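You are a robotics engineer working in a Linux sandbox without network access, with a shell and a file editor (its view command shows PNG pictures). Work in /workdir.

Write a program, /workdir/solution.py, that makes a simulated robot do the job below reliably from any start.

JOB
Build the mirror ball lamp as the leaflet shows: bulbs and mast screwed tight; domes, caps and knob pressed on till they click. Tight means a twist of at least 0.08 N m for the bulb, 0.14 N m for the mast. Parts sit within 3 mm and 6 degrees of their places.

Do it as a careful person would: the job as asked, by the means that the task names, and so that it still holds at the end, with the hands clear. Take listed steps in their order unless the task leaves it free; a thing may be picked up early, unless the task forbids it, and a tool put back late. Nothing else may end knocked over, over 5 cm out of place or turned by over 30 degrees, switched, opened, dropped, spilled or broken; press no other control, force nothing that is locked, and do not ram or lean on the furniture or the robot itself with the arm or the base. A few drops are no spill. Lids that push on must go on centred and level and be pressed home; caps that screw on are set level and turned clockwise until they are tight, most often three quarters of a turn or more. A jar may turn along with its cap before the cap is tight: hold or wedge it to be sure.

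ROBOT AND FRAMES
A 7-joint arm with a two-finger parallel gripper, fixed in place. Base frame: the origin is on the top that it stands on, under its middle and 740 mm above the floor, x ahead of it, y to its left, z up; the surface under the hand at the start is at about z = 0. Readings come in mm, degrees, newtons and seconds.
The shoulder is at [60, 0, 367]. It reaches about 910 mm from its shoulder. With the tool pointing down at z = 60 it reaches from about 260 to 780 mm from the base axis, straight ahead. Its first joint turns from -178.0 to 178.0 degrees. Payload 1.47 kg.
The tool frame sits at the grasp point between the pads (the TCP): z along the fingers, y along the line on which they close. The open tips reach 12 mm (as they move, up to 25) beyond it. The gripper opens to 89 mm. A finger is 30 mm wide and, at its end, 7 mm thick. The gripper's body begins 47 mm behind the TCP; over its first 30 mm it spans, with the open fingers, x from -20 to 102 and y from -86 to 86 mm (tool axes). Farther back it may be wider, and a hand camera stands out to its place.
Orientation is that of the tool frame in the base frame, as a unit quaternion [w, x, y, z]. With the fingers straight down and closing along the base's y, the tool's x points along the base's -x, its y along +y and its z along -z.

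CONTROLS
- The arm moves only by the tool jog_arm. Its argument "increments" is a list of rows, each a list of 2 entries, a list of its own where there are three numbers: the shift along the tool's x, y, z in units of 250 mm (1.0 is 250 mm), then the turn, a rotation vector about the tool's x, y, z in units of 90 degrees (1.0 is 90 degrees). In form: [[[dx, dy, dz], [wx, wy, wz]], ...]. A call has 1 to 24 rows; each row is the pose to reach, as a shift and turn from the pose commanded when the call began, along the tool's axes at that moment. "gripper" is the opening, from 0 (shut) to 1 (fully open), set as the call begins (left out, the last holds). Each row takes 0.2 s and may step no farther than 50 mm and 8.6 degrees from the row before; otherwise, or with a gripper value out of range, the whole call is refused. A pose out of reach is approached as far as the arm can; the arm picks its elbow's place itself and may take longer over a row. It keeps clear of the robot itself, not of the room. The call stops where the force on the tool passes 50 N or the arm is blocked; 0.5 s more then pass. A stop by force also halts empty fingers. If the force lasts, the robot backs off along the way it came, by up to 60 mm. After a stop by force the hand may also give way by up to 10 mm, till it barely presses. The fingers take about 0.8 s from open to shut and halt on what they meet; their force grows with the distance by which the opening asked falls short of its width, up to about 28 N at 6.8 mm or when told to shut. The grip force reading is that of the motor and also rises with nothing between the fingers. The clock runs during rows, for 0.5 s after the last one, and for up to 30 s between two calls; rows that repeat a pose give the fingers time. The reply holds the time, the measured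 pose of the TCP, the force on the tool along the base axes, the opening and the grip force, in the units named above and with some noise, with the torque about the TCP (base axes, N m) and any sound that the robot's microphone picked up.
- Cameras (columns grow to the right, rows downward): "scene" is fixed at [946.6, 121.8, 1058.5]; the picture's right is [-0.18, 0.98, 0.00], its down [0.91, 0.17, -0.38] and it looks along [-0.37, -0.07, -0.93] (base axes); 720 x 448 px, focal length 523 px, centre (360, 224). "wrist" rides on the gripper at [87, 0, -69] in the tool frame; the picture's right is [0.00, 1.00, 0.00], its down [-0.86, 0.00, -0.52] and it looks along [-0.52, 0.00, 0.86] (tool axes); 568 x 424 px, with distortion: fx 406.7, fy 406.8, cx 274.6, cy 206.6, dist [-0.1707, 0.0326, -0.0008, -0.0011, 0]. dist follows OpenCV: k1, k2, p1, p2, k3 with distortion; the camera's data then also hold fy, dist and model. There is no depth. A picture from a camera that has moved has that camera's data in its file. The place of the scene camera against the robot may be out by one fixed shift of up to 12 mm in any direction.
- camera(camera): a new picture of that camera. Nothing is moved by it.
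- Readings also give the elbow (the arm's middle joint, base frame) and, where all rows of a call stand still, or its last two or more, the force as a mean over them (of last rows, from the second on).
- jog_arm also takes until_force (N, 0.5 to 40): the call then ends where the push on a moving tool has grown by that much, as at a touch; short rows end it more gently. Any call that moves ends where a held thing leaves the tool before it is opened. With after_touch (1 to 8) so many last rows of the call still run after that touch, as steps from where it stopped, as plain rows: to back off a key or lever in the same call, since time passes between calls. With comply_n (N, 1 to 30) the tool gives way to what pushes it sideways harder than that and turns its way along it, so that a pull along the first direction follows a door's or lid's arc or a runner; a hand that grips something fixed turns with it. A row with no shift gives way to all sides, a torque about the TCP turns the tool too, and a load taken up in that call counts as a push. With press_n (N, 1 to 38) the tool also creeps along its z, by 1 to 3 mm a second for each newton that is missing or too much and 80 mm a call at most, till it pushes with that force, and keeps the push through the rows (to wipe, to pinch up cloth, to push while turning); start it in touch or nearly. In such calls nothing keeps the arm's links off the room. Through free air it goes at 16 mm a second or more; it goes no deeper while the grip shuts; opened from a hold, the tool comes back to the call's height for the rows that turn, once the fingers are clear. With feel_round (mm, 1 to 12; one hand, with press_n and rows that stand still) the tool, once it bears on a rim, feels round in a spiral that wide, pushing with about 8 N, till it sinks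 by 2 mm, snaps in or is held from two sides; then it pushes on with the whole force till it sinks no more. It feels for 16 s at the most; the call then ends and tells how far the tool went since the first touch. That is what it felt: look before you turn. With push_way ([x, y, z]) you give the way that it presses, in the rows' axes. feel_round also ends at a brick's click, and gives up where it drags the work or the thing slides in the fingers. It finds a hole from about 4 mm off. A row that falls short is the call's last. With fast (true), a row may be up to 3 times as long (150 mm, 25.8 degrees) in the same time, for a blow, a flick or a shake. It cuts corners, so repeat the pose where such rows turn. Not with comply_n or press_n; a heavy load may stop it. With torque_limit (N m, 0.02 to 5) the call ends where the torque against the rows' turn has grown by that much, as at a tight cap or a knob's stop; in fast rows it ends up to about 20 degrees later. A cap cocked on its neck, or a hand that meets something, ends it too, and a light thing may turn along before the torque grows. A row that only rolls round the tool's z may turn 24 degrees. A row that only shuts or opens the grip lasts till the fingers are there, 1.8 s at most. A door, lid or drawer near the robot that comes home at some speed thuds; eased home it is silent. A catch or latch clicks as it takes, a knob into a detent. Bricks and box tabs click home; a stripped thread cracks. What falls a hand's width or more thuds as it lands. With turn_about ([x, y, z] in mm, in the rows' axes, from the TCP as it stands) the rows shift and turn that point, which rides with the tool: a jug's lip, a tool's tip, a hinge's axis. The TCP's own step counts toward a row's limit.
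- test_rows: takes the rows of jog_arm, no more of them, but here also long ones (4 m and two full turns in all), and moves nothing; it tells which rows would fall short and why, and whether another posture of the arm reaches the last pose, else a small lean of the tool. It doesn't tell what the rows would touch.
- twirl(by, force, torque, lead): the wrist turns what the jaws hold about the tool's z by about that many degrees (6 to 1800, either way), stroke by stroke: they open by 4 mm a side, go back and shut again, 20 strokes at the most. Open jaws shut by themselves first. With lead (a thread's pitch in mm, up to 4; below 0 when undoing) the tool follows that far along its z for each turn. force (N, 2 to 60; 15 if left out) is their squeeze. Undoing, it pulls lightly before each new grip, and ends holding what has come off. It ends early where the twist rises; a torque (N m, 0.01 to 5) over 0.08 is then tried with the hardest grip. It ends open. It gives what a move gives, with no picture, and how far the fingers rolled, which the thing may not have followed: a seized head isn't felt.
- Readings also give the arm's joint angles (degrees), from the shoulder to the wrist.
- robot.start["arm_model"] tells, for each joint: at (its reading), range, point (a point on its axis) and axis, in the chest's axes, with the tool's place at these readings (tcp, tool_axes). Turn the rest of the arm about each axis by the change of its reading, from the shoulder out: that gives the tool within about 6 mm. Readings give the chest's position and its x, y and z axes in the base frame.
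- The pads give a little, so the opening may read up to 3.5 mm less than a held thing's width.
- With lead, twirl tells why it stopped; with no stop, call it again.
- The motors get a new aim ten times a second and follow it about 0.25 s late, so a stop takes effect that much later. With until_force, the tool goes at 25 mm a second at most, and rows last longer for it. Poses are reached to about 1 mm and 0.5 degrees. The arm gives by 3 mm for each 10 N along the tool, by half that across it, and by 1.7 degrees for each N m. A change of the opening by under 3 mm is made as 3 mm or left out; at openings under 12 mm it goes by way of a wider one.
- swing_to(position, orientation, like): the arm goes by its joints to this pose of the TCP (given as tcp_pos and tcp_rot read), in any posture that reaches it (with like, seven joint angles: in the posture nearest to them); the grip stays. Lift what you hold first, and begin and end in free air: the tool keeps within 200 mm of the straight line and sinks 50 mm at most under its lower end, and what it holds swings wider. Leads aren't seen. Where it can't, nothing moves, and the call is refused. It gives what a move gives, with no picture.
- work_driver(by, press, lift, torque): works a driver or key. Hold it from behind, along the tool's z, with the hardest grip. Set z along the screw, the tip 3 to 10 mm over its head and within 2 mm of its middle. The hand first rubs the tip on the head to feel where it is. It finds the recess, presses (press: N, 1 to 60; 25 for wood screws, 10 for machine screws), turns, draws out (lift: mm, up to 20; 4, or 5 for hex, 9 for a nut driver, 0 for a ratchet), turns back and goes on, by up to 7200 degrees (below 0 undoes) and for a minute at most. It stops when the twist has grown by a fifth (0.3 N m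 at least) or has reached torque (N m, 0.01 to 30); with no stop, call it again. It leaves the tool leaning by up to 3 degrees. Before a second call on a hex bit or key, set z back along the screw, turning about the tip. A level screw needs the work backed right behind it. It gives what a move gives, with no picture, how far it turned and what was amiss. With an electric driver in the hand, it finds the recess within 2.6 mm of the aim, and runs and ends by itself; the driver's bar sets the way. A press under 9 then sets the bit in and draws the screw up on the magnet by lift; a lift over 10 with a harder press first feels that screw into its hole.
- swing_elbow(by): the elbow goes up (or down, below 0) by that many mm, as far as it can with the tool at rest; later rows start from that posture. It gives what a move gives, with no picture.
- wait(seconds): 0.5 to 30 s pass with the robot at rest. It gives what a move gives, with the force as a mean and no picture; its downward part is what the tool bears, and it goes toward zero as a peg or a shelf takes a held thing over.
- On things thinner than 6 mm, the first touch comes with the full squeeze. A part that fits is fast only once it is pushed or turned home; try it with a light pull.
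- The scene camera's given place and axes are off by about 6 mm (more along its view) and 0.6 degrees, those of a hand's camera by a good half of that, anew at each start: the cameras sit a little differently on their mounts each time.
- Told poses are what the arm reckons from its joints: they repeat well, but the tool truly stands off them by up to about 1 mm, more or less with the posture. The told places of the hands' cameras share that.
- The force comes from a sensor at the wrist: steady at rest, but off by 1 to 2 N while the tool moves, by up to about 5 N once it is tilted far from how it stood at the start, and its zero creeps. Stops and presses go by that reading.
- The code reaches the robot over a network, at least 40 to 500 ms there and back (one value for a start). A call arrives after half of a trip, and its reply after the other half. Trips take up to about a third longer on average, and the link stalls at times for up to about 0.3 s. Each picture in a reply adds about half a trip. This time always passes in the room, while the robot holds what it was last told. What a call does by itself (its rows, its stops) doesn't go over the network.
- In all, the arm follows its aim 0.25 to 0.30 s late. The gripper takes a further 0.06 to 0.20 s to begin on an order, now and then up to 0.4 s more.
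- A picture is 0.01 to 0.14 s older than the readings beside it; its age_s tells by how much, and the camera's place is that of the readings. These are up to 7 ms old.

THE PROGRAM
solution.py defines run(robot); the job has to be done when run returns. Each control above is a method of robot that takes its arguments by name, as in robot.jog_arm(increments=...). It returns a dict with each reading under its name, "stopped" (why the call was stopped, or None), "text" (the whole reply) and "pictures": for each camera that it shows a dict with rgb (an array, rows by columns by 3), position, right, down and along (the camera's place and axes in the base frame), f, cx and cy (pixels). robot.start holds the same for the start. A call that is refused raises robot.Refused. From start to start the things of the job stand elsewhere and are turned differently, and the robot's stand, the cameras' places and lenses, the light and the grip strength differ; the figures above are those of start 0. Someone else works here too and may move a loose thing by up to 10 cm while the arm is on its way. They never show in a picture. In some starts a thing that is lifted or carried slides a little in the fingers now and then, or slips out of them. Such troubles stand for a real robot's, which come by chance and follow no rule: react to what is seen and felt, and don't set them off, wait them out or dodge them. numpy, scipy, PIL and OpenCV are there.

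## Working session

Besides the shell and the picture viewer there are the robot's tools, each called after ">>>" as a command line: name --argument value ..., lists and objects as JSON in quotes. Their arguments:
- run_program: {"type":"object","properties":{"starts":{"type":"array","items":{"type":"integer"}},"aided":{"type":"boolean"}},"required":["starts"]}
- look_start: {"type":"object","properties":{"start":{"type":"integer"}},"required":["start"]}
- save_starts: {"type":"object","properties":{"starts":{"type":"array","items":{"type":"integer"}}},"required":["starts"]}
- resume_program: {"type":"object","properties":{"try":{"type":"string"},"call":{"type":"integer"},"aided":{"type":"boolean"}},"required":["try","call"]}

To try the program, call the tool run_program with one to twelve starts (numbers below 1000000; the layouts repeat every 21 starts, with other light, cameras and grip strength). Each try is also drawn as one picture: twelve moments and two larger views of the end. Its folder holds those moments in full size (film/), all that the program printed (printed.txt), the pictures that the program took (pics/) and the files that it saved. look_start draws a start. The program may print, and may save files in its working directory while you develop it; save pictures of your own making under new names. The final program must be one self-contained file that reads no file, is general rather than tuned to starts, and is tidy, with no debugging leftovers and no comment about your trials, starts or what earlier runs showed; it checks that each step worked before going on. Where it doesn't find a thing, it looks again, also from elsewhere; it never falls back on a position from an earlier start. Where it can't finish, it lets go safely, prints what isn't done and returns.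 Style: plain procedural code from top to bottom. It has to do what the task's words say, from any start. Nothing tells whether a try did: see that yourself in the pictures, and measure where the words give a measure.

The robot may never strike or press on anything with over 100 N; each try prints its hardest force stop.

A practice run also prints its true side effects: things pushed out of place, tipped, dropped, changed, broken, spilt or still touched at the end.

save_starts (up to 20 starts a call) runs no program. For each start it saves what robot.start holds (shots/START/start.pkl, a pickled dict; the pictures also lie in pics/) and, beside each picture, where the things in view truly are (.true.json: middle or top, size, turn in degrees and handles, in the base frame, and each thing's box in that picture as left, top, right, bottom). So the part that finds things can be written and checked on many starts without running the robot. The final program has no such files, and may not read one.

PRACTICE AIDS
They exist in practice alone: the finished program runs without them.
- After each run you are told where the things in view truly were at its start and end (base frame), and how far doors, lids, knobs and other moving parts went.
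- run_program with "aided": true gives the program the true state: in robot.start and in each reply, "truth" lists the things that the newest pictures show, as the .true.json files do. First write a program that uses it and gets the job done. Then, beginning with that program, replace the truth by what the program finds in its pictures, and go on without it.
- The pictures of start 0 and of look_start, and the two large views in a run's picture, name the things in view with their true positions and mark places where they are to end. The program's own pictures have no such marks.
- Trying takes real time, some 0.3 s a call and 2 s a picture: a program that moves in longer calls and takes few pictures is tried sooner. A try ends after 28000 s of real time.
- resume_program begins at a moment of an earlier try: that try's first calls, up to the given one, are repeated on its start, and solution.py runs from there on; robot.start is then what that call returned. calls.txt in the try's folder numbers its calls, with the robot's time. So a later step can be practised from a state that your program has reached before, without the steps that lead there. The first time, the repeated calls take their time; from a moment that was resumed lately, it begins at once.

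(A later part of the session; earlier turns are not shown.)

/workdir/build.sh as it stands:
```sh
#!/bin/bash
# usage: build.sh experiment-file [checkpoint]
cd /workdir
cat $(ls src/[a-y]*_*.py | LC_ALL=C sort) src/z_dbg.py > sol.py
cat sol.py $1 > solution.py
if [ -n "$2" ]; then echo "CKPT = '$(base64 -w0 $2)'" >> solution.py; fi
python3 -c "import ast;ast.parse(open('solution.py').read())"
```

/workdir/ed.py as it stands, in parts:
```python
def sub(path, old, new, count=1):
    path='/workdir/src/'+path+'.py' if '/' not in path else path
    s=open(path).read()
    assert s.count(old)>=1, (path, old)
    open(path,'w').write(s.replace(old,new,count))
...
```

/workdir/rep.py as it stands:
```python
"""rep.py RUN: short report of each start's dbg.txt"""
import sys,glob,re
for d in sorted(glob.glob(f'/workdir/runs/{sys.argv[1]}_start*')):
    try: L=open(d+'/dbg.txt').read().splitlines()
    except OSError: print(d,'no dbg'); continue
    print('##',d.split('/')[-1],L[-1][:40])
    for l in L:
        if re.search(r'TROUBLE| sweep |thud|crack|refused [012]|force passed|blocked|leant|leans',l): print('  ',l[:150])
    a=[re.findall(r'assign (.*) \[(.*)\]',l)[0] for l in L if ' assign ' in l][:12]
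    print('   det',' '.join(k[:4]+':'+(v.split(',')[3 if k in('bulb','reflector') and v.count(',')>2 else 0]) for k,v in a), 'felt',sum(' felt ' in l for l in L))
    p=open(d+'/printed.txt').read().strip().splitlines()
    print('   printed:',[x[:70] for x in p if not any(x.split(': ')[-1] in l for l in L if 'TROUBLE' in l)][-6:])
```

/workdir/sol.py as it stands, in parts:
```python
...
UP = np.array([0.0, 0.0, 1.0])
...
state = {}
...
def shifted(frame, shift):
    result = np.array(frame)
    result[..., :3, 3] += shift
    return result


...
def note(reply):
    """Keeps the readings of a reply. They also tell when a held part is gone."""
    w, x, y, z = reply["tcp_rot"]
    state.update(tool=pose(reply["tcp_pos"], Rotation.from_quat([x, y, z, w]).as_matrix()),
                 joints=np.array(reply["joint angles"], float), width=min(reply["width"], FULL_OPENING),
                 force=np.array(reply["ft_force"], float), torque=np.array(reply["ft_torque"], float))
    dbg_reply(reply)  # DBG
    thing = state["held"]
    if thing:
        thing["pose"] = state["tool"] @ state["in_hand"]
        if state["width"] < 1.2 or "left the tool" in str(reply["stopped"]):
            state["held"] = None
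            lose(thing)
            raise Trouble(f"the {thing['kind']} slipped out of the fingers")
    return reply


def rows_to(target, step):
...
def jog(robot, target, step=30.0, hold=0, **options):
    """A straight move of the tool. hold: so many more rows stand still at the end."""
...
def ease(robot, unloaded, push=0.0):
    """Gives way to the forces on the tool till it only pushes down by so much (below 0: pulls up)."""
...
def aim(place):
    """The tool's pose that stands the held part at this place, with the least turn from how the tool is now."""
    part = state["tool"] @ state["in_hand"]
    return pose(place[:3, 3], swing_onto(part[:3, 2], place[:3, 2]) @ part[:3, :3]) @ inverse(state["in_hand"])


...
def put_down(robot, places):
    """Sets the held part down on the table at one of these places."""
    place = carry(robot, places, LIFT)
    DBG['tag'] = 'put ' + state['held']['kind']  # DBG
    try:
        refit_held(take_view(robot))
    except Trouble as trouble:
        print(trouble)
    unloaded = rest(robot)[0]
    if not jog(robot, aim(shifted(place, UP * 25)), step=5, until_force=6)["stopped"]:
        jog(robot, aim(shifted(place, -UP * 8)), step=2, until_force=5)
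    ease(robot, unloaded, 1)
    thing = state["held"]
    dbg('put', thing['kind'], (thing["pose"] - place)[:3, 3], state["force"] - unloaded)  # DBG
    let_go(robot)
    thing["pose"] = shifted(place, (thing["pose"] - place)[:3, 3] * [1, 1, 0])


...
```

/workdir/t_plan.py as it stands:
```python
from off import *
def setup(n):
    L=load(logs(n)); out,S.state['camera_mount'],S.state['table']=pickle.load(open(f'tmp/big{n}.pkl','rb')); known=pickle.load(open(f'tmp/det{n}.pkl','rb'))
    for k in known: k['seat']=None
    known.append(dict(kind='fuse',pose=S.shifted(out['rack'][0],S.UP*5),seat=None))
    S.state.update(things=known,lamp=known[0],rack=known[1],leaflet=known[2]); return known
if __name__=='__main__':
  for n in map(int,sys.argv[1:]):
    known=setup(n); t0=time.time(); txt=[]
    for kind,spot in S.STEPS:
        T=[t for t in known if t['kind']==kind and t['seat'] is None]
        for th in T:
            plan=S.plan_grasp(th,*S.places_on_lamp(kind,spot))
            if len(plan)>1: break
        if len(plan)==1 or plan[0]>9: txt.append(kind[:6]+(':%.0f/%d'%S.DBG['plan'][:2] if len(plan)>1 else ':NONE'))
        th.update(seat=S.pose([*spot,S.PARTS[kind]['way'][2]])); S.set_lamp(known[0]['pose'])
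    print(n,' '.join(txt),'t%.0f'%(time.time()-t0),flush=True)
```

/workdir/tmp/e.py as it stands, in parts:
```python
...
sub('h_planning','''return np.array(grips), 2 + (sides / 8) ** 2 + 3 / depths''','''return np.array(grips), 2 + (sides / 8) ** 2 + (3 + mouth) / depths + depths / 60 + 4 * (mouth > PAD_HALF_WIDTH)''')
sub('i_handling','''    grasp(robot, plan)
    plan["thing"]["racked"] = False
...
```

```bash
cd /workdir && cat src/a_head.py src/b_parts.py src/h_planning.py
```

```text
"""Builds the mirror ball lamp in the order of its leaflet.

Every part is a body of revolution. It is found by matching its outline in the pictures, stood upright where it lies,
taken from above, measured again between the fingers, and set on the lamp by sight and by feel.
Lengths are in mm, angles in degrees, forces in newtons. A pose is a 4 x 4 matrix.
"""
import functools
import itertools
import math

import cv2
import numpy as np
from scipy.sparse.csgraph import dijkstra
from scipy.spatial import ConvexHull
from scipy.spatial.transform import Rotation

UP = np.array([0.0, 0.0, 1.0])

# What the program knows about the robot and the room at the moment.
state = {}


class Trouble(Exception):
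    """A step did not go as planned; the caller looks again and retries."""


# ---------------------------------------------------------------- geometry

def unit(v):
    v = np.asarray(v, float)
    return v / np.sqrt((v * v).sum(axis=-1, keepdims=True) + 1e-24)


def turn(axis, degrees):
    return Rotation.from_rotvec(unit(axis) * np.radians(degrees)).as_matrix()


def heading(degrees):
    return np.array([np.cos(np.radians(degrees)), np.sin(np.radians(degrees)), 0.0])


def pose(position, axes=np.eye(3)):
    result = np.eye(4)
    result[:3, :3], result[:3, 3] = axes, position
    return result


def axes_from(z, x=None):
    """Axes with this z, and an x as near to the given one as can be."""
    z = unit(z)
    if x is None:
        x = UP if abs(z[2]) < 0.7 else heading(0)
    x = unit(x - z * (x @ z))
    return np.array([x, z[[1, 2, 0]] * x[[2, 0, 1]] - z[[2, 0, 1]] * x[[1, 2, 0]], z]).T


def inverse(frame):
    return pose(-frame[:3, :3].T @ frame[:3, 3], frame[:3, :3].T)


def apply(frame, points):
    return np.asarray(points, float) @ frame[:3, :3].T + frame[:3, 3]


def shifted(frame, shift):
    result = np.array(frame)
    result[..., :3, 3] += shift
    return result


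def angle_between(a, b):
    return np.degrees(np.arccos(np.clip(np.sum(unit(a) * unit(b), axis=-1), -1, 1)))


def turn_vector(axes):
    return np.degrees(Rotation.from_matrix(axes).as_rotvec())


def turn_matrix(vector):
    return Rotation.from_rotvec(np.radians(vector)).as_matrix()


def swing_onto(a, b):
    """The shortest turn that takes direction a to direction b."""
    axis = np.cross(unit(a), unit(b))
    return turn(axis, angle_between(a, b)) if np.linalg.norm(axis) > 1e-9 else np.eye(3)


# ---------------------------------------------------------------- the kit

# Each part's frame has its origin in the middle of its foot and z along its axis, pointing up in the finished lamp.
# outline: (radius, height) from foot to top; grip: the heights between which the fingers may take it;
# pinches: other such heights, which only serve to get it out of a tight spot;
# mouth: radius of the opening in its foot; bore: (radius, height) of a hole that shows from above;
# way: the heights of its foot over the table where it meets the lamp, where the hand lets it go, and in the end;
# clicks: it has to be pressed on; glossy: it mirrors the table, so that its outline is faint from some sides.
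DOME = dict(outline=[(25, 0), (25, 60), (23.2, 66.8), (18.3, 72.2), (9.2, 74.8)], grip=(25, 60), count=1, mouth=23.2,
            pinches=[(0, 24)], way=(106, 41.5, 40.3), clicks=True, glossy=True)
PARTS = {
    "fuse": dict(outline=[(3.1, 0), (3.1, 32)], grip=(20, 32), count=1, colour="grey", way=(55, 40.3, 40.3)),
    "knob": dict(outline=[(10.5, 0), (10.5, 17), (9.5, 18.5)], grip=(0, 17), count=1, colour="grey", mouth=3.6,
                 way=(55, 44, 43), clicks=True),
    "fuse cap": dict(outline=[(12, 0), (12, 26.5)], grip=(0, 26), count=1, colour="orange", mouth=8.6,
                     way=(72.5, 50, 48.8), clicks=True),
    "reflector": dict(outline=[(19.4, 0), (19.4, 15)], grip=(0, 15), count=4, colour="grey", mouth=11.4,
                      bore=(11.4, 2), way=(64.5, 48, 48)),
    "bulb": dict(outline=[(3.2, 0), (6.3, 2.7), (6.5, 16.8), (12.8, 30.2), (12.8, 50), (9.2, 55.2), (4, 57.8)],
                 grip=(30.5, 49.5), count=4, colour="grey", way=(64.5, 55.3, 48.3)),
    "mast": dict(outline=[(15, 0), (15, 21), (7, 21), (7, 45), (3, 45), (3, 160)], grip=(24, 45), count=1,
                 pinches=[(0, 21)], colour="grey", way=(60, 51.3, 48)),
    "blue dome": dict(DOME, colour="blue"),
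    "green dome": dict(DOME, colour="green"),
    "yellow dome": dict(DOME, colour="yellow"),
    "red dome": dict(DOME, colour="red"),
    "collar": dict(outline=[(16, 0), (16, 13)], grip=(0, 13), count=1, colour="yellow", mouth=3.5, bore=(3.5, 12),
                   way=(208, 147, 92.5)),
    "ball": dict(outline=[(12, 0), (20, 4), (32.5, 15), (38.2, 27.5), (39, 38), (38.2, 47.3), (32.3, 60.5),
                          (20.3, 71.5), (10, 75), (10, 90)], grip=(76, 90), count=1, colour="grey", mouth=3.5,
                 bore=(3.5, 90), way=(208, 105, 105)),
    "top cap": dict(outline=[(8, 0), (8, 16), (7, 17.5)], grip=(0, 17), count=1, colour="purple", mouth=3.6,
                    way=(208, 198, 197), clicks=True),
}
MAST_NUT = (0, 21)

# Places on the lamp's base, in its own frame.
SOCKETS = {"blue": (-70, 55), "green": (70, 55), "yellow": (70, -55), "red": (-70, -55)}
HOLDER, SHAFT, STUD = (0, 68), (0, -68), (0, 0)
PLATE_HALF, PLATE_TOP, SOCKET_TOP = (110, 95), 40.3, 64.5

# The steps of the leaflet: which part goes where.
STEPS = ([("fuse", HOLDER), ("knob", SHAFT), ("fuse cap", HOLDER)]
         + [(kind, spot) for kind in ("reflector", "bulb") for spot in SOCKETS.values()] + [("mast", STUD)]
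         + [(f"{colour} dome", spot) for colour, spot in SOCKETS.items()]
         + [("collar", STUD), ("ball", STUD), ("top cap", STUD)])

# The wooden rack, in a frame under the fuse's hole.
RACK_HOLES = [(-61 - 58.0 * i, 0) for i in range(4)]
RACK_MIDDLE, RACK_HALF, RACK_TOP = -117.5, (142.5, 25.0), 18.0

# The plate of the robot's stand, and the pole on it.
STAND_MIDDLE, STAND_HALF, STAND_POLE = (-17.5, 42), (152.5, 170), (-130, 170)

# The leaflet leans back from its lower edge.
LEAFLET_HALF_WIDTH, LEAFLET_BACK, LEAFLET_TOP = 211.0, 149.0, 259.0


def length_of(kind):
    return PARTS[kind]["outline"][-1][1]


def radius_of(kind, height=None):
    """The part's radius at these heights (0 beyond its ends), or its largest."""
    radii, heights = np.array(PARTS[kind]["outline"], float).T
    return radii.max() if height is None else np.interp(height, heights + 1e-3 * np.arange(len(radii)), radii, 0, 0)


def grip_width(kind, grip=None):
    return 2 * radius_of(kind, np.mean(grip or PARTS[kind]["grip"]))


def grip_point(kind, frame):
    return apply(frame, UP * np.mean(PARTS[kind]["grip"]))


def middle_of(kind, frame):
    return apply(frame, [0, 0, length_of(kind) / 2])


def resting_pose(kind, spot, rise, yaw):
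    """The part on the table with its middle over spot, its axis pointing to yaw and rising by that angle."""
    up, along = np.sin(np.radians(rise)), np.cos(np.radians(rise))
    axis = heading(yaw) * along + UP * up
    outline = np.array(PARTS[kind]["outline"][2 if kind == "bulb" and 0 < rise < 45 else 0:], float)
    foot = np.array([spot[0], spot[1], 0.0]) - axis * [1, 1, 0] * length_of(kind) / 2
    return pose(foot + UP * (outline[:, 0] * along - outline[:, 1] * up).max(), axes_from(axis))


def resting_rises(kind, fallen):
    """The slopes of the axis at which a part is laid out, or may come to rest after a fall."""
    if kind == "bulb":
        return [-2, 22]
    if kind == "mast":
        return [-4.3, 90]
    if kind == "fuse":
        return [0, 90]
    if not fallen:
        return [90, 0] if "dome" in kind else [90]
    return [90, 0] if kind == "collar" else [90, 0, -25] if kind == "ball" else [90, 0, -90]


# ---------------------------------------------------------------- choosing grasps and ways to set down

BACK = 80.0  # How far the empty hand stands off a part when it looks at it.
LIFT = UP * 60  # How a part is lifted off the table.
PAD_HALF_WIDTH, PAD_LENGTH = 15.0, 36.0

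# A plan to take a part holds its cost, the thing, the tool's pose in the part's frame before the fingers shut (grasp)
# and after (grip), the width between the fingers then, their opening before, the joint angles behind the part,
# and the shift that lifts it.
NO_PLAN = dict(cost=np.inf)


def spun(frames, step=15):
    """These poses, each turned about its own z in steps."""
    turns = np.array([pose([0, 0, 0], turn(UP, angle)) for angle in range(0, 360, step)])
    return (np.reshape(frames, (-1, 1, 4, 4)) @ turns).reshape(-1, 4, 4)


def grips_of(kind, grip):
    """Ways to hold a part between these heights: tool poses in the part's frame, their slants and their costs.

    The slant is the angle between the fingers and the part's axis; below 0 the camera is on the side of its foot.
    """
    (low, high), width = grip, grip_width(kind, grip)
    slants, sides, depths = (grid.ravel() for grid in np.meshgrid(
        np.arange(-180, 180, 10), (-10, -7, 0, 7, 10), (1.2, 2.5, 4, 7, 11, 16, 22)))
    axes = Rotation.from_euler("Y", slants[:, None] + 180, degrees=True).as_matrix()
    middles = np.column_stack([sides, 0 * sides, tip_depth(width) - depths])
    grips = np.tile(np.eye(4), (len(axes), 1, 1))
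    grips[:, :3, :3], grips[:, :3, 3] = axes, UP * (low + high) / 2 - np.einsum("nab,nb->na", axes, middles)
    line = middles[:, None] + axes[:, None, 2] * np.linspace(-0.5, 0.5, 21)[:, None] * (high - low)
    behind = tip_depth(width) - line[..., 2]
    touching = ((np.abs(line[..., 0]) < PAD_HALF_WIDTH - 2) & (behind > 1) & (behind < PAD_LENGTH)).mean(axis=1)
    costs = 4 * (1 - touching) ** 2 + (sides / 8) ** 2 + 3 / depths + depths / 60
    hand = hand_balls(width + 6)
    hand[:, 3] += 7 * (hand[:, 2] < -60)
    usable = clearance(place_balls(grips, hand), [dict(kind=kind, pose=np.eye(4))], table=False) > 2
    usable &= (touching > 0.45) & ((sides == 0) | (np.abs(np.sin(np.radians(slants))) > 0.3))
    return grips[usable], slants[usable], costs[usable]


def rate(tools, shut, opening, things, lift):
    """Rates tool poses at which the fingers shut or open. The hand must be free there, along the lift and behind.

    Gives the joint angles at the pose, at the end of the lift and behind it, and the costs.
    """
    joints, costs = np.zeros((len(tools), 3, 7)), np.full(len(tools), np.inf)
    narrow, wide = hand_balls(shut), hand_balls(opening)
    balls = place_balls(tools, np.vstack([narrow, wide]))
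    live = np.flatnonzero((balls[..., 2] - balls[..., 3]).min(axis=1) > 1.3)
    gaps = np.minimum(clearance(balls[live], things, table=False), stand_clearance(balls[live]) - 8)
    live, gaps = live[gaps > 0.8], gaps[gaps > 0.8]
    if not len(live):
        return joints, costs
    tools = tools[live]
    at, free = postures(tools)
    joints[live, 0], strain = at, posture_cost(at)
    for i, (way, hand) in enumerate([(lift, narrow), (-BACK * tools[:, :3, 2], wide)]):
        joints[live, i + 1], reached = solve_joints(shifted(tools, way), at, rounds=12, settle=0)
        free &= reached
        strain = np.maximum(strain, posture_cost(joints[live, i + 1]))
        for share in (0.2, 0.5, 1):
            passing = place_balls(shifted(tools, way * share)[free], hand)
            gaps[free] = np.minimum(gaps[free], np.minimum(clearance(passing, things), stand_clearance(passing) - 8))
    body = place_balls(tools[free], wide[wide[:, 3] > 10])
    arm = arm_clearance(joints[live[free]].reshape(-1, 7), things).reshape(-1, 3).min(axis=1)
    roomy = np.minimum(clearance(body, things), arm - 12)
    total = strain[free] + 6 / (np.abs(gaps[free]) + 1) + 12 / (np.abs(roomy) + 2)
    costs[live[free]] = np.where((roomy > 2) & (gaps[free] > 0.8), total, np.inf)
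    return joints, costs


def tilt_cost(tools):
    """Small where the fingers point down, close along the table, and the camera looks down."""
    tilt = angle_between(tools[:, :3, 2], -UP)
    sight = angle_between(tools[:, :3, :3] @ state["camera_mount"][:3, 2], -UP)
    costs = (tilt / 45) ** 2 + (np.maximum(sight - 50, 0) / 25) ** 2 + (tools[:, 2, 1] / 0.2) ** 2
    return np.where((tilt < 95) & (np.abs(tools[:, 2, 1]) < 0.6), costs, np.inf)


def rate_places(thing, grip, width, places, lift):
    """Rates these poses of a part that is held in this grip."""
    joints, costs = rate(places @ grip, width, width + 11, obstacles([thing]), lift)
    return joints, costs + tilt_cost(places @ grip)


def way_out(thing):
    """How a part is taken off its place: straight up, or along the table if the robot's stand overhangs it."""
    body = place_balls(thing["pose"][None], part_balls(thing["kind"]))
    if stand_clearance(body + np.outer([0.3, 0.6, 1], [*LIFT, 0])[:, None]).min() > 10:
        return LIFT
    ways = np.array([[*heading(yaw) * 70 + UP * 4, 0] for yaw in range(0, 360, 15)])[:, None]
    room = np.min([clearance(body + ways * share, obstacles([thing]), table=False) for share in (0.5, 1)], axis=0)
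    return ways[np.minimum(stand_clearance(body + ways + [0, 0, 40, 0]), 3 * room).argmax(), 0, :3]


def rate_grasps(thing, grips, width):
    """For each grip the best way to take the part so, as a plan."""
    grasps = (spun(np.eye(4)) @ grips[:, None]).reshape(-1, 4, 4)
    tools = thing["pose"] @ grasps
    tilts = tilt_cost(tools)
    usable = np.flatnonzero(tilts < tilts.min() + 10)
    plans, lift = [NO_PLAN] * len(grips), way_out(thing)
    for spare, extra in ((18, 0), (7, 1.5)):
        opening = min(max(width + spare, 16), FULL_OPENING)
        joints, costs = rate(tools[usable], width, opening, obstacles([thing]), lift)
        costs += tilts[usable] + extra + np.abs(joints[:, 2] - state["joints"]).max(axis=1) / 400
        for i, cost, behind in zip(usable, costs, joints[:, 2]):
            if cost < plans[i // 24]["cost"]:
                plans[i // 24] = dict(cost=cost, thing=thing, grasp=grasps[i], grip=grips[i // 24], width=width,
                                      opening=opening, behind=behind, lift=lift)
    return plans


def plan_grasp(thing, places, lift, grip=None):
    """The best way to take a part that also serves to bring it to one of the places."""
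    kind, width = thing["kind"], grip_width(thing["kind"], grip)
    grips, slants, costs = grips_of(kind, grip or PARTS[kind]["grip"])
    fingers = np.vstack([hand_balls(width), hand_balls(width + 11)])
    fingers = fingers[fingers[:, 2] > -15]
    least_place = np.full(len(grips), np.inf)
    for place in places[::5]:
        free = clearance(place_balls(place @ grips, fingers), obstacles([thing])) > 1.5
        least_place[free] = np.minimum(least_place, tilt_cost(place @ grips))[free]
    least_take = np.min([tilt_cost(frame @ grips) for frame in spun(thing["pose"])], axis=0)
    bounds = costs + least_place + least_take
    order = np.argsort(bounds)[:np.isfinite(bounds).sum()]
    best, tried = NO_PLAN, []
    for batch in np.array_split(order, len(order) // 20 + 1):
        if not len(batch) or bounds[batch[0]] + 1.5 > best["cost"]:
            break
        for i, plan in zip(batch, rate_grasps(thing, grips[batch], width)):
            if costs[i] + plan["cost"] + least_place[i] + 0.7 < best["cost"] and tried.count(slants[i]) < 3:
                tried.append(slants[i])
                cost = costs[i] + plan["cost"] + rate_places(thing, grips[i], width, places, lift)[1].min()
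                if cost < best["cost"]:
                    best = dict(plan, cost=cost, places=places)
    return best


def end_grips(kind):
    """Ways to hold a short part by its two ends, and their costs. A wide mouth gives the fingers a poor hold."""
    length, mouth = length_of(kind), PARTS[kind].get("mouth", 0)
    sides, depths, yaws = (grid.ravel() for grid in np.meshgrid((-8, -4, 0, 4, 8), (3, 5, 8, 14), (0, 180)))
    across = pose([0, 0, length / 2], [[0, 0, -1], [-1, 0, 0], [0, 1, 0]])
    grips = [across @ pose([side, 0, depth - tip_depth(length)], turn(UP, yaw))
             for side, depth, yaw in zip(sides, depths, yaws)]
    return np.array(grips), 2 + (sides / 8) ** 2 + (3 + mouth) / depths + depths / 60 + 4 * (mouth > PAD_HALF_WIDTH)


def plan_pinch(thing):
    """A grasp that only gets a part out of a tight spot.

    It may be askew or graze the part: the fingers then straighten the part and push it into their middle.
    """
    kind, others, lift = thing["kind"], obstacles([thing]), way_out(thing)
    families = [(*grips_of(kind, grip)[::2], grip_width(kind, grip), (0, -10, 10, -20, 20, -30, 30))
                for grip in [PARTS[kind]["grip"], *PARTS[kind].get("pinches", [])]]
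    if length_of(kind) < FULL_OPENING - 10:
        families.append((*end_grips(kind), length_of(kind), (0, -8, 8)))
    level = axes_from(UP, thing["pose"][:3, 2] + [1e-3, 0, 0])
    pivot = inverse(thing["pose"]) @ pose(grip_point(kind, thing["pose"]), level)
    best = NO_PLAN
    for grips, grip_costs, width, yaws in families:
        for yaw, aside in itertools.product(yaws, (0, -2.5, 2.5, -5, 5)):
            skew = pivot @ pose([0, aside, 0], turn(UP, yaw)) @ inverse(pivot)
            body = place_balls((thing["pose"] @ skew)[None], part_balls(kind))
            if (yaw or aside) and clearance(body, others, table=False)[0] < 0:
                continue
            grasps = (spun(skew, 10) @ grips[:, None]).reshape(-1, 4, 4)
            tools = thing["pose"] @ grasps
            costs = np.repeat(grip_costs, 36) + tilt_cost(tools) + abs(yaw) / 10 + abs(aside) / 5
            for spare in (14, 9, 5):
                opening = min(max(width + spare, 16), FULL_OPENING)
                tips = hand_balls(opening)
                tips = tips[(tips[:, 3] < 4) | (tips[:, 3] == 7)]
                usable = np.flatnonzero(costs < min(best["cost"] - 2 - 12 / spare, costs.min() + 7))
                usable = usable[clearance(place_balls(tools[usable], tips), others) > 0.8]
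                graze = np.maximum(1 - clearance(place_balls(tools[usable], tips), [thing]), 0)
                totals = costs[usable] + 12 / spare + np.where(graze < 3.5, 2 * graze, np.inf)
                order = np.argsort(totals)[:np.isfinite(totals).sum()]
                order = np.r_[order[:80], order[80::len(order) // 80 + 1]]
                joints, strains = rate(tools[usable[order]], width, opening, others, lift)
                for i, cost, behind in zip(usable[order], totals[order] + strains, joints[:, 2]):
                    if cost < best["cost"]:
                        best = dict(cost=cost, thing=thing, grasp=grasps[i], grip=grips[i // 36], width=width,
                                    opening=opening, behind=behind, lift=lift)
                        DBG['pinch'] = (yaw, aside, spare, width, float(graze[usable == i][0]))  # DBG
    return best


def places_on_lamp(kind, spot):
    """The poses at which the hand may let a part go on the lamp, and the lift above them at which it has to arrive."""
    meets, low, _ = PARTS[kind]["way"]
    return spun(state["lamp"]["pose"] @ pose([*spot, low])), UP * (meets - low + 30)


def free_spots(thing):
    """A few spots on the table that have much room round them and are easy to reach."""
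    cells = state["table"][over_table(state["table"], -90)]
    probes = np.vstack([[0, 0, 15], circle((0, 0, 15), 55, 8)[0], circle((0, 0, 150), 110, 8)[0]])
    balls = np.pad(cells[:, None] + probes, ((0, 0), (0, 0), (0, 1)))
    room = np.minimum(clearance(balls, obstacles([thing]), table=False), stand_clearance(balls))
    scores = (np.minimum(room, 60) - ((np.hypot(cells[:, 0], cells[:, 1]) - 470) / 30) ** 2
              - np.linalg.norm(cells - state["lamp"]["pose"][:3, 3], axis=1) / 60)
    spots = []
    for _ in range(2):
        spots.append(cells[scores.argmax()])
        scores[np.linalg.norm(cells - spots[-1], axis=1) < 100] = -np.inf
    return spots


def places_on_table(thing, rise):
    """Poses at which a part may be set down on the table with its axis at this rise.

    A part that lies is turned so that a hand that leans toward its top can take it again.
    """
    kind, spots = thing["kind"], free_spots(thing)
    if rise == 90:
        return spun([resting_pose(kind, spot, rise, 0) for spot in spots])
    ways = list(itertools.product(spots, range(0, 360, 30)))
    hands = [pose(spot + UP * 50, axes_from(-UP - 0.7 * heading(yaw), heading(yaw))) for spot, yaw in ways]
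    costs = rate(np.array(hands), 50, 70, obstacles([thing]), LIFT)[1]
    return spun([resting_pose(kind, spot, rise, yaw) for (spot, yaw), cost in zip(ways, costs) if cost <= np.median(costs)], 180)
```

```bash
cd /workdir && cat > tmp/e1.py <<'EOF'
from ed import *
sub('i_handling', '''    if not jog(robot, aim(shifted(place, UP * 25)), step=5, until_force=6)["stopped"]:
        jog(robot, aim(shifted(place, -UP * 8)), step=2, until_force=5)
    ease(robot, unloaded, 1)
    thing = state["held"]
''', '''    thing = state["held"]
    if jog(robot, aim(shifted(place, UP * 25)), step=5, until_force=6)["stopped"]:
        ease(robot, unloaded, 1)
    for _ in range(3):
        height = thing["pose"][2, 3]
        jog(robot, aim(shifted(place, -UP * 8)), step=2, until_force=5)
        ease(robot, unloaded, 1)
        if not place[2, 3] + 5 < thing["pose"][2, 3] < height - 1:
            break
''')
EOF
cat ed.py; PYTHONPATH=.:$PYTHONPATH python3 tmp/e1.py && ./build.sh empty.py && time PYTHONPATH=.:$PYTHONPATH python3 smoke.py 9 2>&1 | tail -30
```

```text
def sub(path, old, new, count=1):
    path='/workdir/src/'+path+'.py' if '/' not in path else path
    s=open(path).read()
    assert s.count(old)>=1, (path, old)
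    open(path,'w').write(s.replace(old,new,count))
def between(path, a, b, new):
    path='/workdir/src/'+path+'.py' if '/' not in path else path
    s=open(path).read(); i=s.index(a); j=s.index(b,i+1) if b else len(s)
    open(path,'w').write(s[:i]+new+s[j:])
layout 9
  t 49 clock 581
real	0m49.669s
user	0m59.738s
sys	0m0.212s
```

>>> run_program --starts '[91,97,115,103,106,110,121]'

```text
start 91: the program ran to its end; ended at 1416 s after 683 calls; force stops 0; side effects: none; picture: runs/030_start91/film.png
truly, at the start (base frame, mm): lamp base middle [522.0, 72.0, 33.0], turned -35.0 degrees; reflector middle [490.0, -206.0, 8.0], turned 46.0 degrees; reflector middle [542.0, -244.0, 8.0], turned -87.0 degrees; reflector middle [419.0, -159.0, 8.0], turned 136.0 degrees; reflector middle [478.0, -284.0, 8.0], turned 170.0 degrees; fuse middle [735.0, -7.0, 21.0], turned 45.0 degrees; collar middle [698.0, 306.0, 7.0], turned -151.0 degrees; mirror ball middle [660.0, 203.0, 45.0], turned 44.0 degrees; bulb middle [399.0, -68.0, 13.0], turned 5.0 degrees; red dome middle [339.0, 6.0, 25.0], turned -120.0 degrees; bulb middle [624.0, -211.0, 13.0], turned -60.0 degrees; yellow dome middle [555.0, 360.0, 25.0], turned -105.0 degrees; bulb middle [630.0, -41.0, 13.0], turned -135.0 degrees; green dome middle [352.0, -295.0, 25.0], turned 100.0 degrees; bulb middle [739.0, 61.0, 13.0], turned -65.0 degrees; blue dome middle [270.0, -75.0, 25.0], turned -143.0 degrees
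truly, at the end (base frame, mm): lamp base middle [520.0, 69.0, 33.0], turned -35.0 degrees; mirror ball middle [521.0, 69.0, 150.0], turned 75.0 degrees; red dome middle [432.0, 65.0, 78.0], turned -81.0 degrees; yellow dome middle [546.0, -16.0, 78.0], turned -79.0 degrees; green dome middle [609.0, 74.0, 78.0], turned -50.0 degrees; blue dome middle [495.0, 155.0, 78.0], turned 100.0 degrees; fuse cap middle [560.0, 125.0, 62.0], turned -77.0 degrees; speed knob middle [481.0, 14.0, 53.0], turned 144.0 degrees; mast middle [520.0, 69.0, 128.0], turned -40.0 degrees; tip cap middle [520.0, 69.0, 205.0], turned 6.0 degrees; leaflet middle [296.0, 217.0, 133.0], turned 42.0 degrees; bulb rack middle [653.0, -90.0, 9.0], turned 45.0 degrees
The lamp is built.

start 97: the program ran to its end; ended at 2088 s after 887 calls; force stops 0; side effects: none; picture: runs/030_start97/film.png
truly, at the start (base frame, mm): lamp base middle [424.0, 141.0, 33.0], turned 45.0 degrees; reflector middle [286.0, -245.0, 8.0], turned -50.0 degrees; reflector middle [326.0, 12.0, 8.0], turned -83.0 degrees; reflector middle [577.0, -41.0, 8.0], turned -51.0 degrees; reflector middle [391.0, -93.0, 8.0], turned -157.0 degrees; fuse middle [629.0, 99.0, 21.0], turned 45.0 degrees; collar middle [744.0, 289.0, 7.0], turned 100.0 degrees; mirror ball middle [730.0, 176.0, 45.0], turned -56.0 degrees; bulb middle [479.0, 26.0, 13.0], turned 158.0 degrees; red dome middle [246.0, 66.0, 25.0], turned -157.0 degrees; bulb middle [571.0, 114.0, 13.0], turned 111.0 degrees; yellow dome middle [613.0, 298.0, 25.0], turned 160.0 degrees; bulb middle [529.0, 69.0, 13.0], turned 112.0 degrees; green dome middle [435.0, -169.0, 25.0], turned -154.0 degrees; bulb middle [566.0, 228.0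, 13.0], turned 15.0 degrees; blue dome middle [197.0, -227.0, 25.0], turned 25.0 degrees
truly, at the end (base frame, mm): lamp base middle [424.0, 141.0, 33.0], turned 45.0 degrees; mirror ball middle [425.0, 141.0, 150.0], turned -118.0 degrees; red dome middle [414.0, 53.0, 78.0], turned -49.0 degrees; yellow dome middle [513.0, 152.0, 78.0], turned -44.0 degrees; green dome middle [435.0, 229.0, 78.0], turned 16.0 degrees; blue dome middle [336.0, 131.0, 78.0], turned 104.0 degrees; fuse cap middle [376.0, 189.0, 62.0], turned 77.0 degrees; speed knob middle [473.0, 93.0, 53.0], turned -71.0 degrees; mast middle [424.0, 141.0, 128.0], turned -36.0 degrees; tip cap middle [424.0, 141.0, 205.0], turned 179.0 degrees; leaflet middle [252.0, 334.0, 133.0], turned 60.0 degrees; bulb rack middle [549.0, 16.0, 9.0], turned 44.0 degrees
reflector: the reflector is not where it was
bulb: the bulb is not seen in its place
bulb: the fingers met something on their way to the part
bulb: the fingers met something on their way to the part
bulb: the fingers met something on their way to the part
bulb: the fingers met something on their way to the part
bulb: the fingers met something on their way to the part
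red dome: there is no free way for the arm
ball: the ball is not where it was
ball: the ball is not where it was
The lamp is built.

start 115: the program ran to its end; ended at 1821 s after 859 calls; force stops 0; side effects: none; picture: runs/030_start115/film.png
truly, at the start (base frame, mm): lamp base middle [318.0, -389.0, 33.0], turned -45.0 degrees; reflector middle [40.0, -400.0, 8.0], turned 82.0 degrees; reflector middle [110.0, -211.0, 8.0], turned 3.0 degrees; reflector middle [62.0, -281.0, 8.0], turned 120.0 degrees; reflector middle [-2.0, -327.0, 8.0], turned -101.0 degrees; fuse middle [276.0, -594.0, 21.0], turned -45.0 degrees; collar middle [186.0, -598.0, 7.0], turned 44.0 degrees; mirror ball middle [519.0, -438.0, 45.0], turned 151.0 degrees; bulb middle [286.0, -548.0, 13.0], turned 44.0 degrees; red dome middle [283.0, -196.0, 25.0], turned 113.0 degrees; bulb middle [73.0, -470.0, 13.0], turned -150.0 degrees; yellow dome middle [489.0, -556.0, 25.0], turned -141.0 degrees; bulb middle [146.0, -342.0, 13.0], turned -148.0 degrees; green dome middle [-83.0, -262.0, 25.0], turned 93.0 degrees; bulb middle [383.0, -579.0, 13.0], turned 79.0 degrees; blue dome middle [181.0, -126.0, 25.0], turned 93.0 degrees
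truly, at the end (base frame, mm): lamp base middle [313.0, -384.0, 33.0], turned -44.0 degrees; collar middle [313.0, -384.0, 99.0], turned 58.0 degrees; mirror ball middle [471.0, -461.0, 45.0], turned 134.0 degrees; red dome middle [224.0, -374.0, 78.0], turned -148.0 degrees; yellow dome middle [325.0, -472.0, 78.0], turned -153.0 degrees; green dome middle [401.0, -393.0, 79.0], turned 98.0 degrees; blue dome middle [301.0, -296.0, 78.0], turned -23.0 degrees; fuse cap middle [360.0, -335.0, 62.0], turned 151.0 degrees; speed knob middle [265.0, -433.0, 53.0], turned 134.0 degrees; mast middle [313.0, -384.0, 128.0], turned -143.0 degrees; tip cap middle [494.0, -355.0, 9.0], turned -9.0 degrees; leaflet middle [525.0, -192.0, 133.0], turned -48.0 degrees; bulb rack middle [193.0, -511.0, 9.0], turned -45.0 degrees
reflector: the reflector is not where it was
bulb: the bulb is not where it was
mast: the mast is not where it was
ball: the ball slipped out of the fingers
the arm was stopped on its way: the arm was blocked; the commanded pose is now the measured one
ball: the ball is not where it was
ball: the ball is not where it was
ball: the ball is not where it was
ball: the fingers did not close on the ball
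ball: the fingers did not close on the ball
ball: the ball is not where it was
ball: there is no way to take the ball
ball: the ball is not where it was
ball: the fingers did not close on the ball
ball: the fingers did not close on the ball
ball: there is no way to take the ball
ball: the fingers did not close on the ball
ball: the ball is not where it was
Not done: ball, top cap

start 103: the program ran to its end; ended at 1396 s after 677 calls; force stops 0; side effects: none; picture: runs/030_start103/film.png
truly, at the start (base frame, mm): lamp base middle [419.0, 219.0, 33.0], turned 47.0 degrees; reflector middle [492.0, -79.0, 8.0], turned 19.0 degrees; reflector middle [267.0, -48.0, 8.0], turned 58.0 degrees; reflector middle [332.0, 86.0, 8.0], turned 118.0 degrees; reflector middle [330.0, -80.0, 8.0], turned -99.0 degrees; fuse middle [629.0, 170.0, 21.0], turned 45.0 degrees; collar middle [388.0, 392.0, 7.0], turned -161.0 degrees; mirror ball middle [530.0, 563.0, 45.0], turned 21.0 degrees; bulb middle [391.0, 34.0, 13.0], turned 145.0 degrees; red dome middle [230.0, 179.0, 25.0], turned 142.0 degrees; bulb middle [282.0, 48.0, 13.0], turned -41.0 degrees; yellow dome middle [604.0, 445.0, 25.0], turned -150.0 degrees; bulb middle [715.0, 246.0, 13.0], turned -161.0 degrees; green dome middle [207.0, 10.0, 25.0], turned 25.0 degrees; bulb middle [636.0, 236.0, 13.0], turned -48.0 degrees; blue dome middle [291.0, -160.0, 25.0], turned 34.0 degrees
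truly, at the end (base frame, mm): lamp base middle [419.0, 218.0, 33.0], turned 46.0 degrees; collar middle [419.0, 217.0, 99.0], turned 149.0 degrees; mirror ball middle [420.0, 218.0, 150.0], turned 8.0 degrees; red dome middle [411.0, 129.0, 78.0], turned -58.0 degrees; yellow dome middle [507.0, 231.0, 78.0], turned -44.0 degrees; green dome middle [428.0, 306.0, 78.0], turned 91.0 degrees; blue dome middle [331.0, 205.0, 78.0], turned 107.0 degrees; fuse cap middle [370.0, 264.0, 62.0], turned 80.0 degrees; speed knob middle [469.0, 171.0, 53.0], turned -121.0 degrees; mast middle [419.0, 218.0, 128.0], turned -39.0 degrees; tip cap middle [419.0, 218.0, 205.0], turned -2.0 degrees; leaflet middle [218.0, 430.0, 133.0], turned 48.0 degrees; bulb rack middle [546.0, 86.0, 9.0], turned 45.0 degrees
bulb: the bulb is not where it was
The lamp is built.

start 106: the program ran to its end; ended at 1592 s after 740 calls; force stops 0; side effects: none; picture: runs/030_start106/film.png
truly, at the start (base frame, mm): lamp base middle [495.0, 141.0, 33.0], turned 45.0 degrees; reflector middle [456.0, -49.0, 8.0], turned -56.0 degrees; reflector middle [423.0, -232.0, 8.0], turned -168.0 degrees; reflector middle [279.0, -179.0, 8.0], turned 39.0 degrees; reflector middle [399.0, -120.0, 8.0], turned 15.0 degrees; collar middle [664.0, 250.0, 7.0], turned -150.0 degrees; mirror ball middle [688.0, 491.0, 45.0], turned -78.0 degrees; bulb middle [592.0, -70.0, 13.0], turned -24.0 degrees; red dome middle [320.0, 94.0, 38.0], turned 48.0 degrees; bulb middle [687.0, 170.0, 13.0], turned -4.0 degrees; yellow dome middle [801.0, 225.0, 25.0], turned 9.0 degrees; bulb middle [496.0, -175.0, 13.0], turned -27.0 degrees; green dome middle [301.0, -93.0, 38.0],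 turned 25.0 degrees; bulb middle [593.0, 258.0, 13.0], turned 27.0 degrees; blue dome middle [381.0, 13.0, 25.0], turned -106.0 degrees; fuse cap middle [766.0, 302.0, 14.0], turned 165.0 degrees
truly, at the end (base frame, mm): lamp base middle [494.0, 140.0, 33.0], turned 45.0 degrees; mirror ball middle [494.0, 140.0, 150.0], turned -108.0 degrees; red dome middle [483.0, 52.0, 78.0], turned 18.0 degrees; yellow dome middle [583.0, 150.0, 78.0], turned -49.0 degrees; green dome middle [506.0, 228.0, 78.0], turned 55.0 degrees; blue dome middle [406.0, 130.0, 78.0], turned 77.0 degrees; fuse cap middle [447.0, 189.0, 62.0], turned 74.0 degrees; speed knob middle [542.0, 92.0, 53.0], turned 126.0 degrees; tip cap middle [494.0, 140.0, 205.0], turned -72.0 degrees; leaflet middle [337.0, 418.0, 133.0], turned 37.0 degrees; bulb rack middle [617.0, 16.0, 9.0], turned 45.0 degrees
knob: the fingers did not close on the knob
The lamp is built.

start 110: the program ran to its end; ended at 1896 s after 795 calls; force stops 0; side effects: none; picture: runs/030_start110/film.png
truly, at the start (base frame, mm): lamp base middle [460.0, 177.0, 33.0], turned 45.0 degrees; reflector middle [416.0, -124.0, 8.0], turned 109.0 degrees; reflector middle [253.0, -108.0, 8.0], turned -17.0 degrees; fuse middle [680.0, 116.0, 21.0], turned 45.0 degrees; collar middle [609.0, 462.0, 7.0], turned 53.0 degrees; mirror ball middle [772.0, 381.0, 45.0], turned 57.0 degrees; red dome middle [250.0, 139.0, 38.0], turned 29.0 degrees; bulb middle [455.0, -19.0, 13.0], turned -32.0 degrees; yellow dome middle [561.0, 368.0, 25.0], turned -148.0 degrees; bulb middle [699.0, 203.0, 13.0], turned 116.0 degrees; green dome middle [335.0, 54.0, 25.0], turned -136.0 degrees; bulb middle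 [635.0, 295.0, 13.0], turned 35.0 degrees; blue dome middle [335.0, -240.0, 25.0], turned 44.0 degrees; fuse cap middle [824.0, 234.0, 14.0], turned -87.0 degrees; speed knob middle [797.0, 190.0, 10.0], turned -25.0 degrees; mast middle [430.0, 359.0, 10.0], turned 49.0 degrees
truly, at the end (base frame, mm): lamp base middle [460.0, 177.0, 33.0], turned 45.0 degrees; collar middle [460.0, 177.0, 99.0], turned 46.0 degrees; mirror ball middle [716.0, 595.0, 34.0], turned -69.0 degrees; red dome middle [449.0, 88.0, 78.0], turned -48.0 degrees; yellow dome middle [548.0, 187.0, 78.0], turned -73.0 degrees; green dome middle [470.0, 265.0, 78.0], turned 105.0 degrees; blue dome middle [371.0, 166.0, 78.0], turned 110.0 degrees; fuse cap middle [412.0, 225.0, 62.0], turned -178.0 degrees; speed knob middle [508.0, 129.0, 54.0], turned -55.0 degrees; mast middle [460.0, 177.0, 128.0], turned -43.0 degrees; tip cap middle [669.0, 349.0, 9.0], turned -117.0 degrees; leaflet middle [283.0, 411.0, 133.0], turned 44.0 degrees; bulb rack middle [597.0, 33.0, 9.0], turned 45.0 degrees
bulb: the bulb is not seen in its place
ball: the ball slipped out of the fingers
ball: there is no way to take the ball
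ball: the ball is not where it was
ball: there is no way to take the ball
ball: the ball slipped out of the fingers
ball: the fingers did not close on the ball
ball: the fingers did not close on the ball
ball: the fingers did not close on the ball
ball: the fingers did not close on the ball
ball: the fingers did not close on the ball
ball: there is no way to take the ball
ball: there is no way to take the ball
ball: there is no way to take the ball
ball: there is no way to take the ball
Not done: ball, top cap

start 121: the program ran to its end; ended at 1496 s after 716 calls; force stops 0; side effects: none; picture: runs/030_start121/film.png
truly, at the start (base frame, mm): lamp base middle [451.0, 225.0, 33.0], turned -49.0 degrees; reflector middle [401.0, -6.0, 8.0], turned 134.0 degrees; reflector middle [385.0, -120.0, 8.0], turned 74.0 degrees; fuse middle [673.0, 203.0, 21.0], turned 42.0 degrees; collar middle [477.0, 441.0, 7.0], turned 133.0 degrees; mirror ball middle [772.0, 321.0, 45.0], turned -22.0 degrees; bulb middle [541.0, 32.0, 13.0], turned -42.0 degrees; red dome middle [238.0, 155.0, 25.0], turned 32.0 degrees; bulb middle [326.0, -87.0, 13.0], turned -110.0 degrees; yellow dome middle [532.0, 586.0, 25.0], turned -64.0 degrees; bulb middle [458.0, -51.0, 13.0], turned -59.0 degrees; bulb middle [641.0, 357.0, 13.0], turned -176.0 degrees; fuse cap middle [548.0, 330.0, 14.0], turned 57.0 degrees; speed knob middle [632.0, 571.0, 10.0], turned 159.0 degrees; mast middle [543.0, 452.0, 10.0], turned -50.0 degrees; tip cap middle [654.0, 478.0, 9.0], turned 11.0 degrees
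truly, at the end (base frame, mm): lamp base middle [450.0, 224.0, 33.0], turned -49.0 degrees; mirror ball middle [450.0, 223.0, 150.0], turned -25.0 degrees; red dome middle [363.0, 241.0, 78.0], turned -82.0 degrees; yellow dome middle [454.0, 135.0, 78.0], turned -43.0 degrees; green dome middle [537.0, 206.0, 78.0], turned 0.0 degrees; blue dome middle [446.0, 313.0, 78.0], turned 66.0 degrees; fuse cap middle [502.0, 268.0, 62.0], turned 38.0 degrees; speed knob middle [399.0, 180.0, 54.0], turned -116.0 degrees; tip cap middle [450.0, 224.0, 205.0], turned -9.0 degrees; bulb rack middle [586.0, 125.0, 9.0], turned 42.0 degrees; leaflet middle [232.0, 463.0, 133.0], turned 39.0 degrees
green dome: the green dome slipped out of the fingers
green dome: the green dome is not where it was
The lamp is built.
```

```bash
cd /workdir && python3 rep.py 030 2>&1 | cut -c1-220 | head -90
```

```text
## 030_start103 675|1394 checkpoint end
   197|338 TROUBLE the bulb is not where it was
   det blue:0.58 gree:0.66 yell:0.59 red :0.74 ball:0.7 fuse:0.87 coll:0.92 top :0.92 mast:0.64 bulb:0.81 refl:0.73 knob:0.82 felt 2
   printed: ['The lamp is built.']
## 030_start106 738|1590 checkpoint end
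   55|132 TROUBLE the fingers did not close on the knob
   det blue:0.75 gree:0.67 yell:0.76 red :0.81 ball:0.67 fuse:0.9 coll:0.94 top :0.94 mast:0.65 bulb:0.77 refl:0.72 knob:0.81 felt 4
   printed: ['The lamp is built.']
## 030_start110 793|1891 checkpoint end
   244|487 TROUBLE the bulb is not seen in its place
   675|1588 TROUBLE the ball slipped out of the fingers
   679|1594 TROUBLE there is no way to take the ball
   686|1629 TROUBLE the ball is not where it was
   690|1636 TROUBLE there is no way to take the ball
   703|1686 TROUBLE the ball slipped out of the fingers
   719|1720 TROUBLE the fingers did not close on the ball
   732|1753 TROUBLE the fingers did not close on the ball
   748|1786 TROUBLE the fingers did not close on the ball
   764|1829 TROUBLE the fingers did not close on the ball
   777|1863 TROUBLE the fingers did not close on the ball
   781|1871 TROUBLE there is no way to take the ball
   785|1878 TROUBLE there is no way to take the ball
   789|1884 TROUBLE there is no way to take the ball
   793|1891 TROUBLE there is no way to take the ball
   det blue:0.67 gree:0.66 yell:0.76 red :0.77 ball:0.75 fuse:0.9 coll:0.88 top :0.96 mast:0.78 bulb:0.8 refl:0.76 knob:0.85 felt 5
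   printed: ['Not done: ball, top cap']
## 030_start115 857|1818 checkpoint end
   135|255 TROUBLE the reflector is not where it was
   340|764 TROUBLE the bulb is not where it was
   410|954 TROUBLE the mast is not where it was
   733|1541    . z 205.9 F [-2.2,-0.1,-9.6] T [0.12,-0.21,0.0] w 0.0 {'stopped': 'the held thing left the tool','heard': 'thud'}
   733|1541 TROUBLE the ball slipped out of the fingers
   734|1542    . z 71.1 F [-0.5,0.6,-6.4] T [0.14,0.03,-0.02] w 0.0 {'stopped': 'the arm was blocked','heard': 'pop'}
   741|1557 TROUBLE the ball is not where it was
   748|1575 TROUBLE the ball is not where it was
   755|1595 TROUBLE the ball is not where it was
   771|1629 TROUBLE the fingers did not close on the ball
   786|1657 TROUBLE the fingers did not close on the ball
   794|1676 TROUBLE the ball is not where it was
   798|1681 TROUBLE there is no way to take the ball
   805|1707 TROUBLE the ball is not where it was
   818|1740 TROUBLE the fingers did not close on the ball
   831|1769 TROUBLE the fingers did not close on the ball
   835|1775 TROUBLE there is no way to take the ball
   849|1802 TROUBLE the fingers did not close on the ball
   857|1818 TROUBLE the ball is not where it was
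   det blue:0.54 gree:0.62 yell:0.71 red :0.57 ball:0.69 fuse:0.87 coll:0.91 top :0.92 mast:0.69 bulb:0.63 refl:0.73 knob:0.81 felt 2
   printed: ['the arm was stopped on its way: the arm was blocked; the commanded pos', 'Not done: ball, top cap']
## 030_start121 714|1494 checkpoint end
   475|1119 TROUBLE the green dome slipped out of the fingers
   482|1134 TROUBLE the green dome is not where it was
   det blue:0.56 gree:0.52 yell:0.67 red :0.74 ball:0.68 fuse:0.85 coll:0.85 top :0.87 mast:0.56 bulb:0.72 refl:0.76 knob:0.8 felt 3
   printed: ['The lamp is built.']
## 030_start91 681|1414 checkpoint end
   det blue:0.48 gree:0.67 yell:0.71 red :0.75 ball:0.62 fuse:0.84 coll:0.85 top :0.9 mast:0.63 bulb:0.82 refl:0.74 knob:0.81 felt 7
   printed: ['The lamp is built.']
## 030_start97 885|2084 checkpoint end
   181|352 TROUBLE the reflector is not where it was
   271|600 TROUBLE the bulb is not seen in its place
   413|1049 TROUBLE the fingers met something on their way to the part
   423|1078 TROUBLE the fingers met something on their way to the part
   434|1115 TROUBLE the fingers met something on their way to the part
   444|1148 TROUBLE the fingers met something on their way to the part
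   454|1188 TROUBLE the fingers met something on their way to the part
   724|1799 TROUBLE there is no free way for the arm
   819|1973 TROUBLE the ball is not where it was
   826|1986 TROUBLE the ball is not where it was
   det blue:0.46 gree:0.53 yell:0.53 red :0.61 ball:0.72 fuse:0.89 coll:0.92 top :0.93 mast:0.66 bulb:0.76 refl:0.72 knob:0.85 felt 4
   printed: ['The lamp is built.']
```

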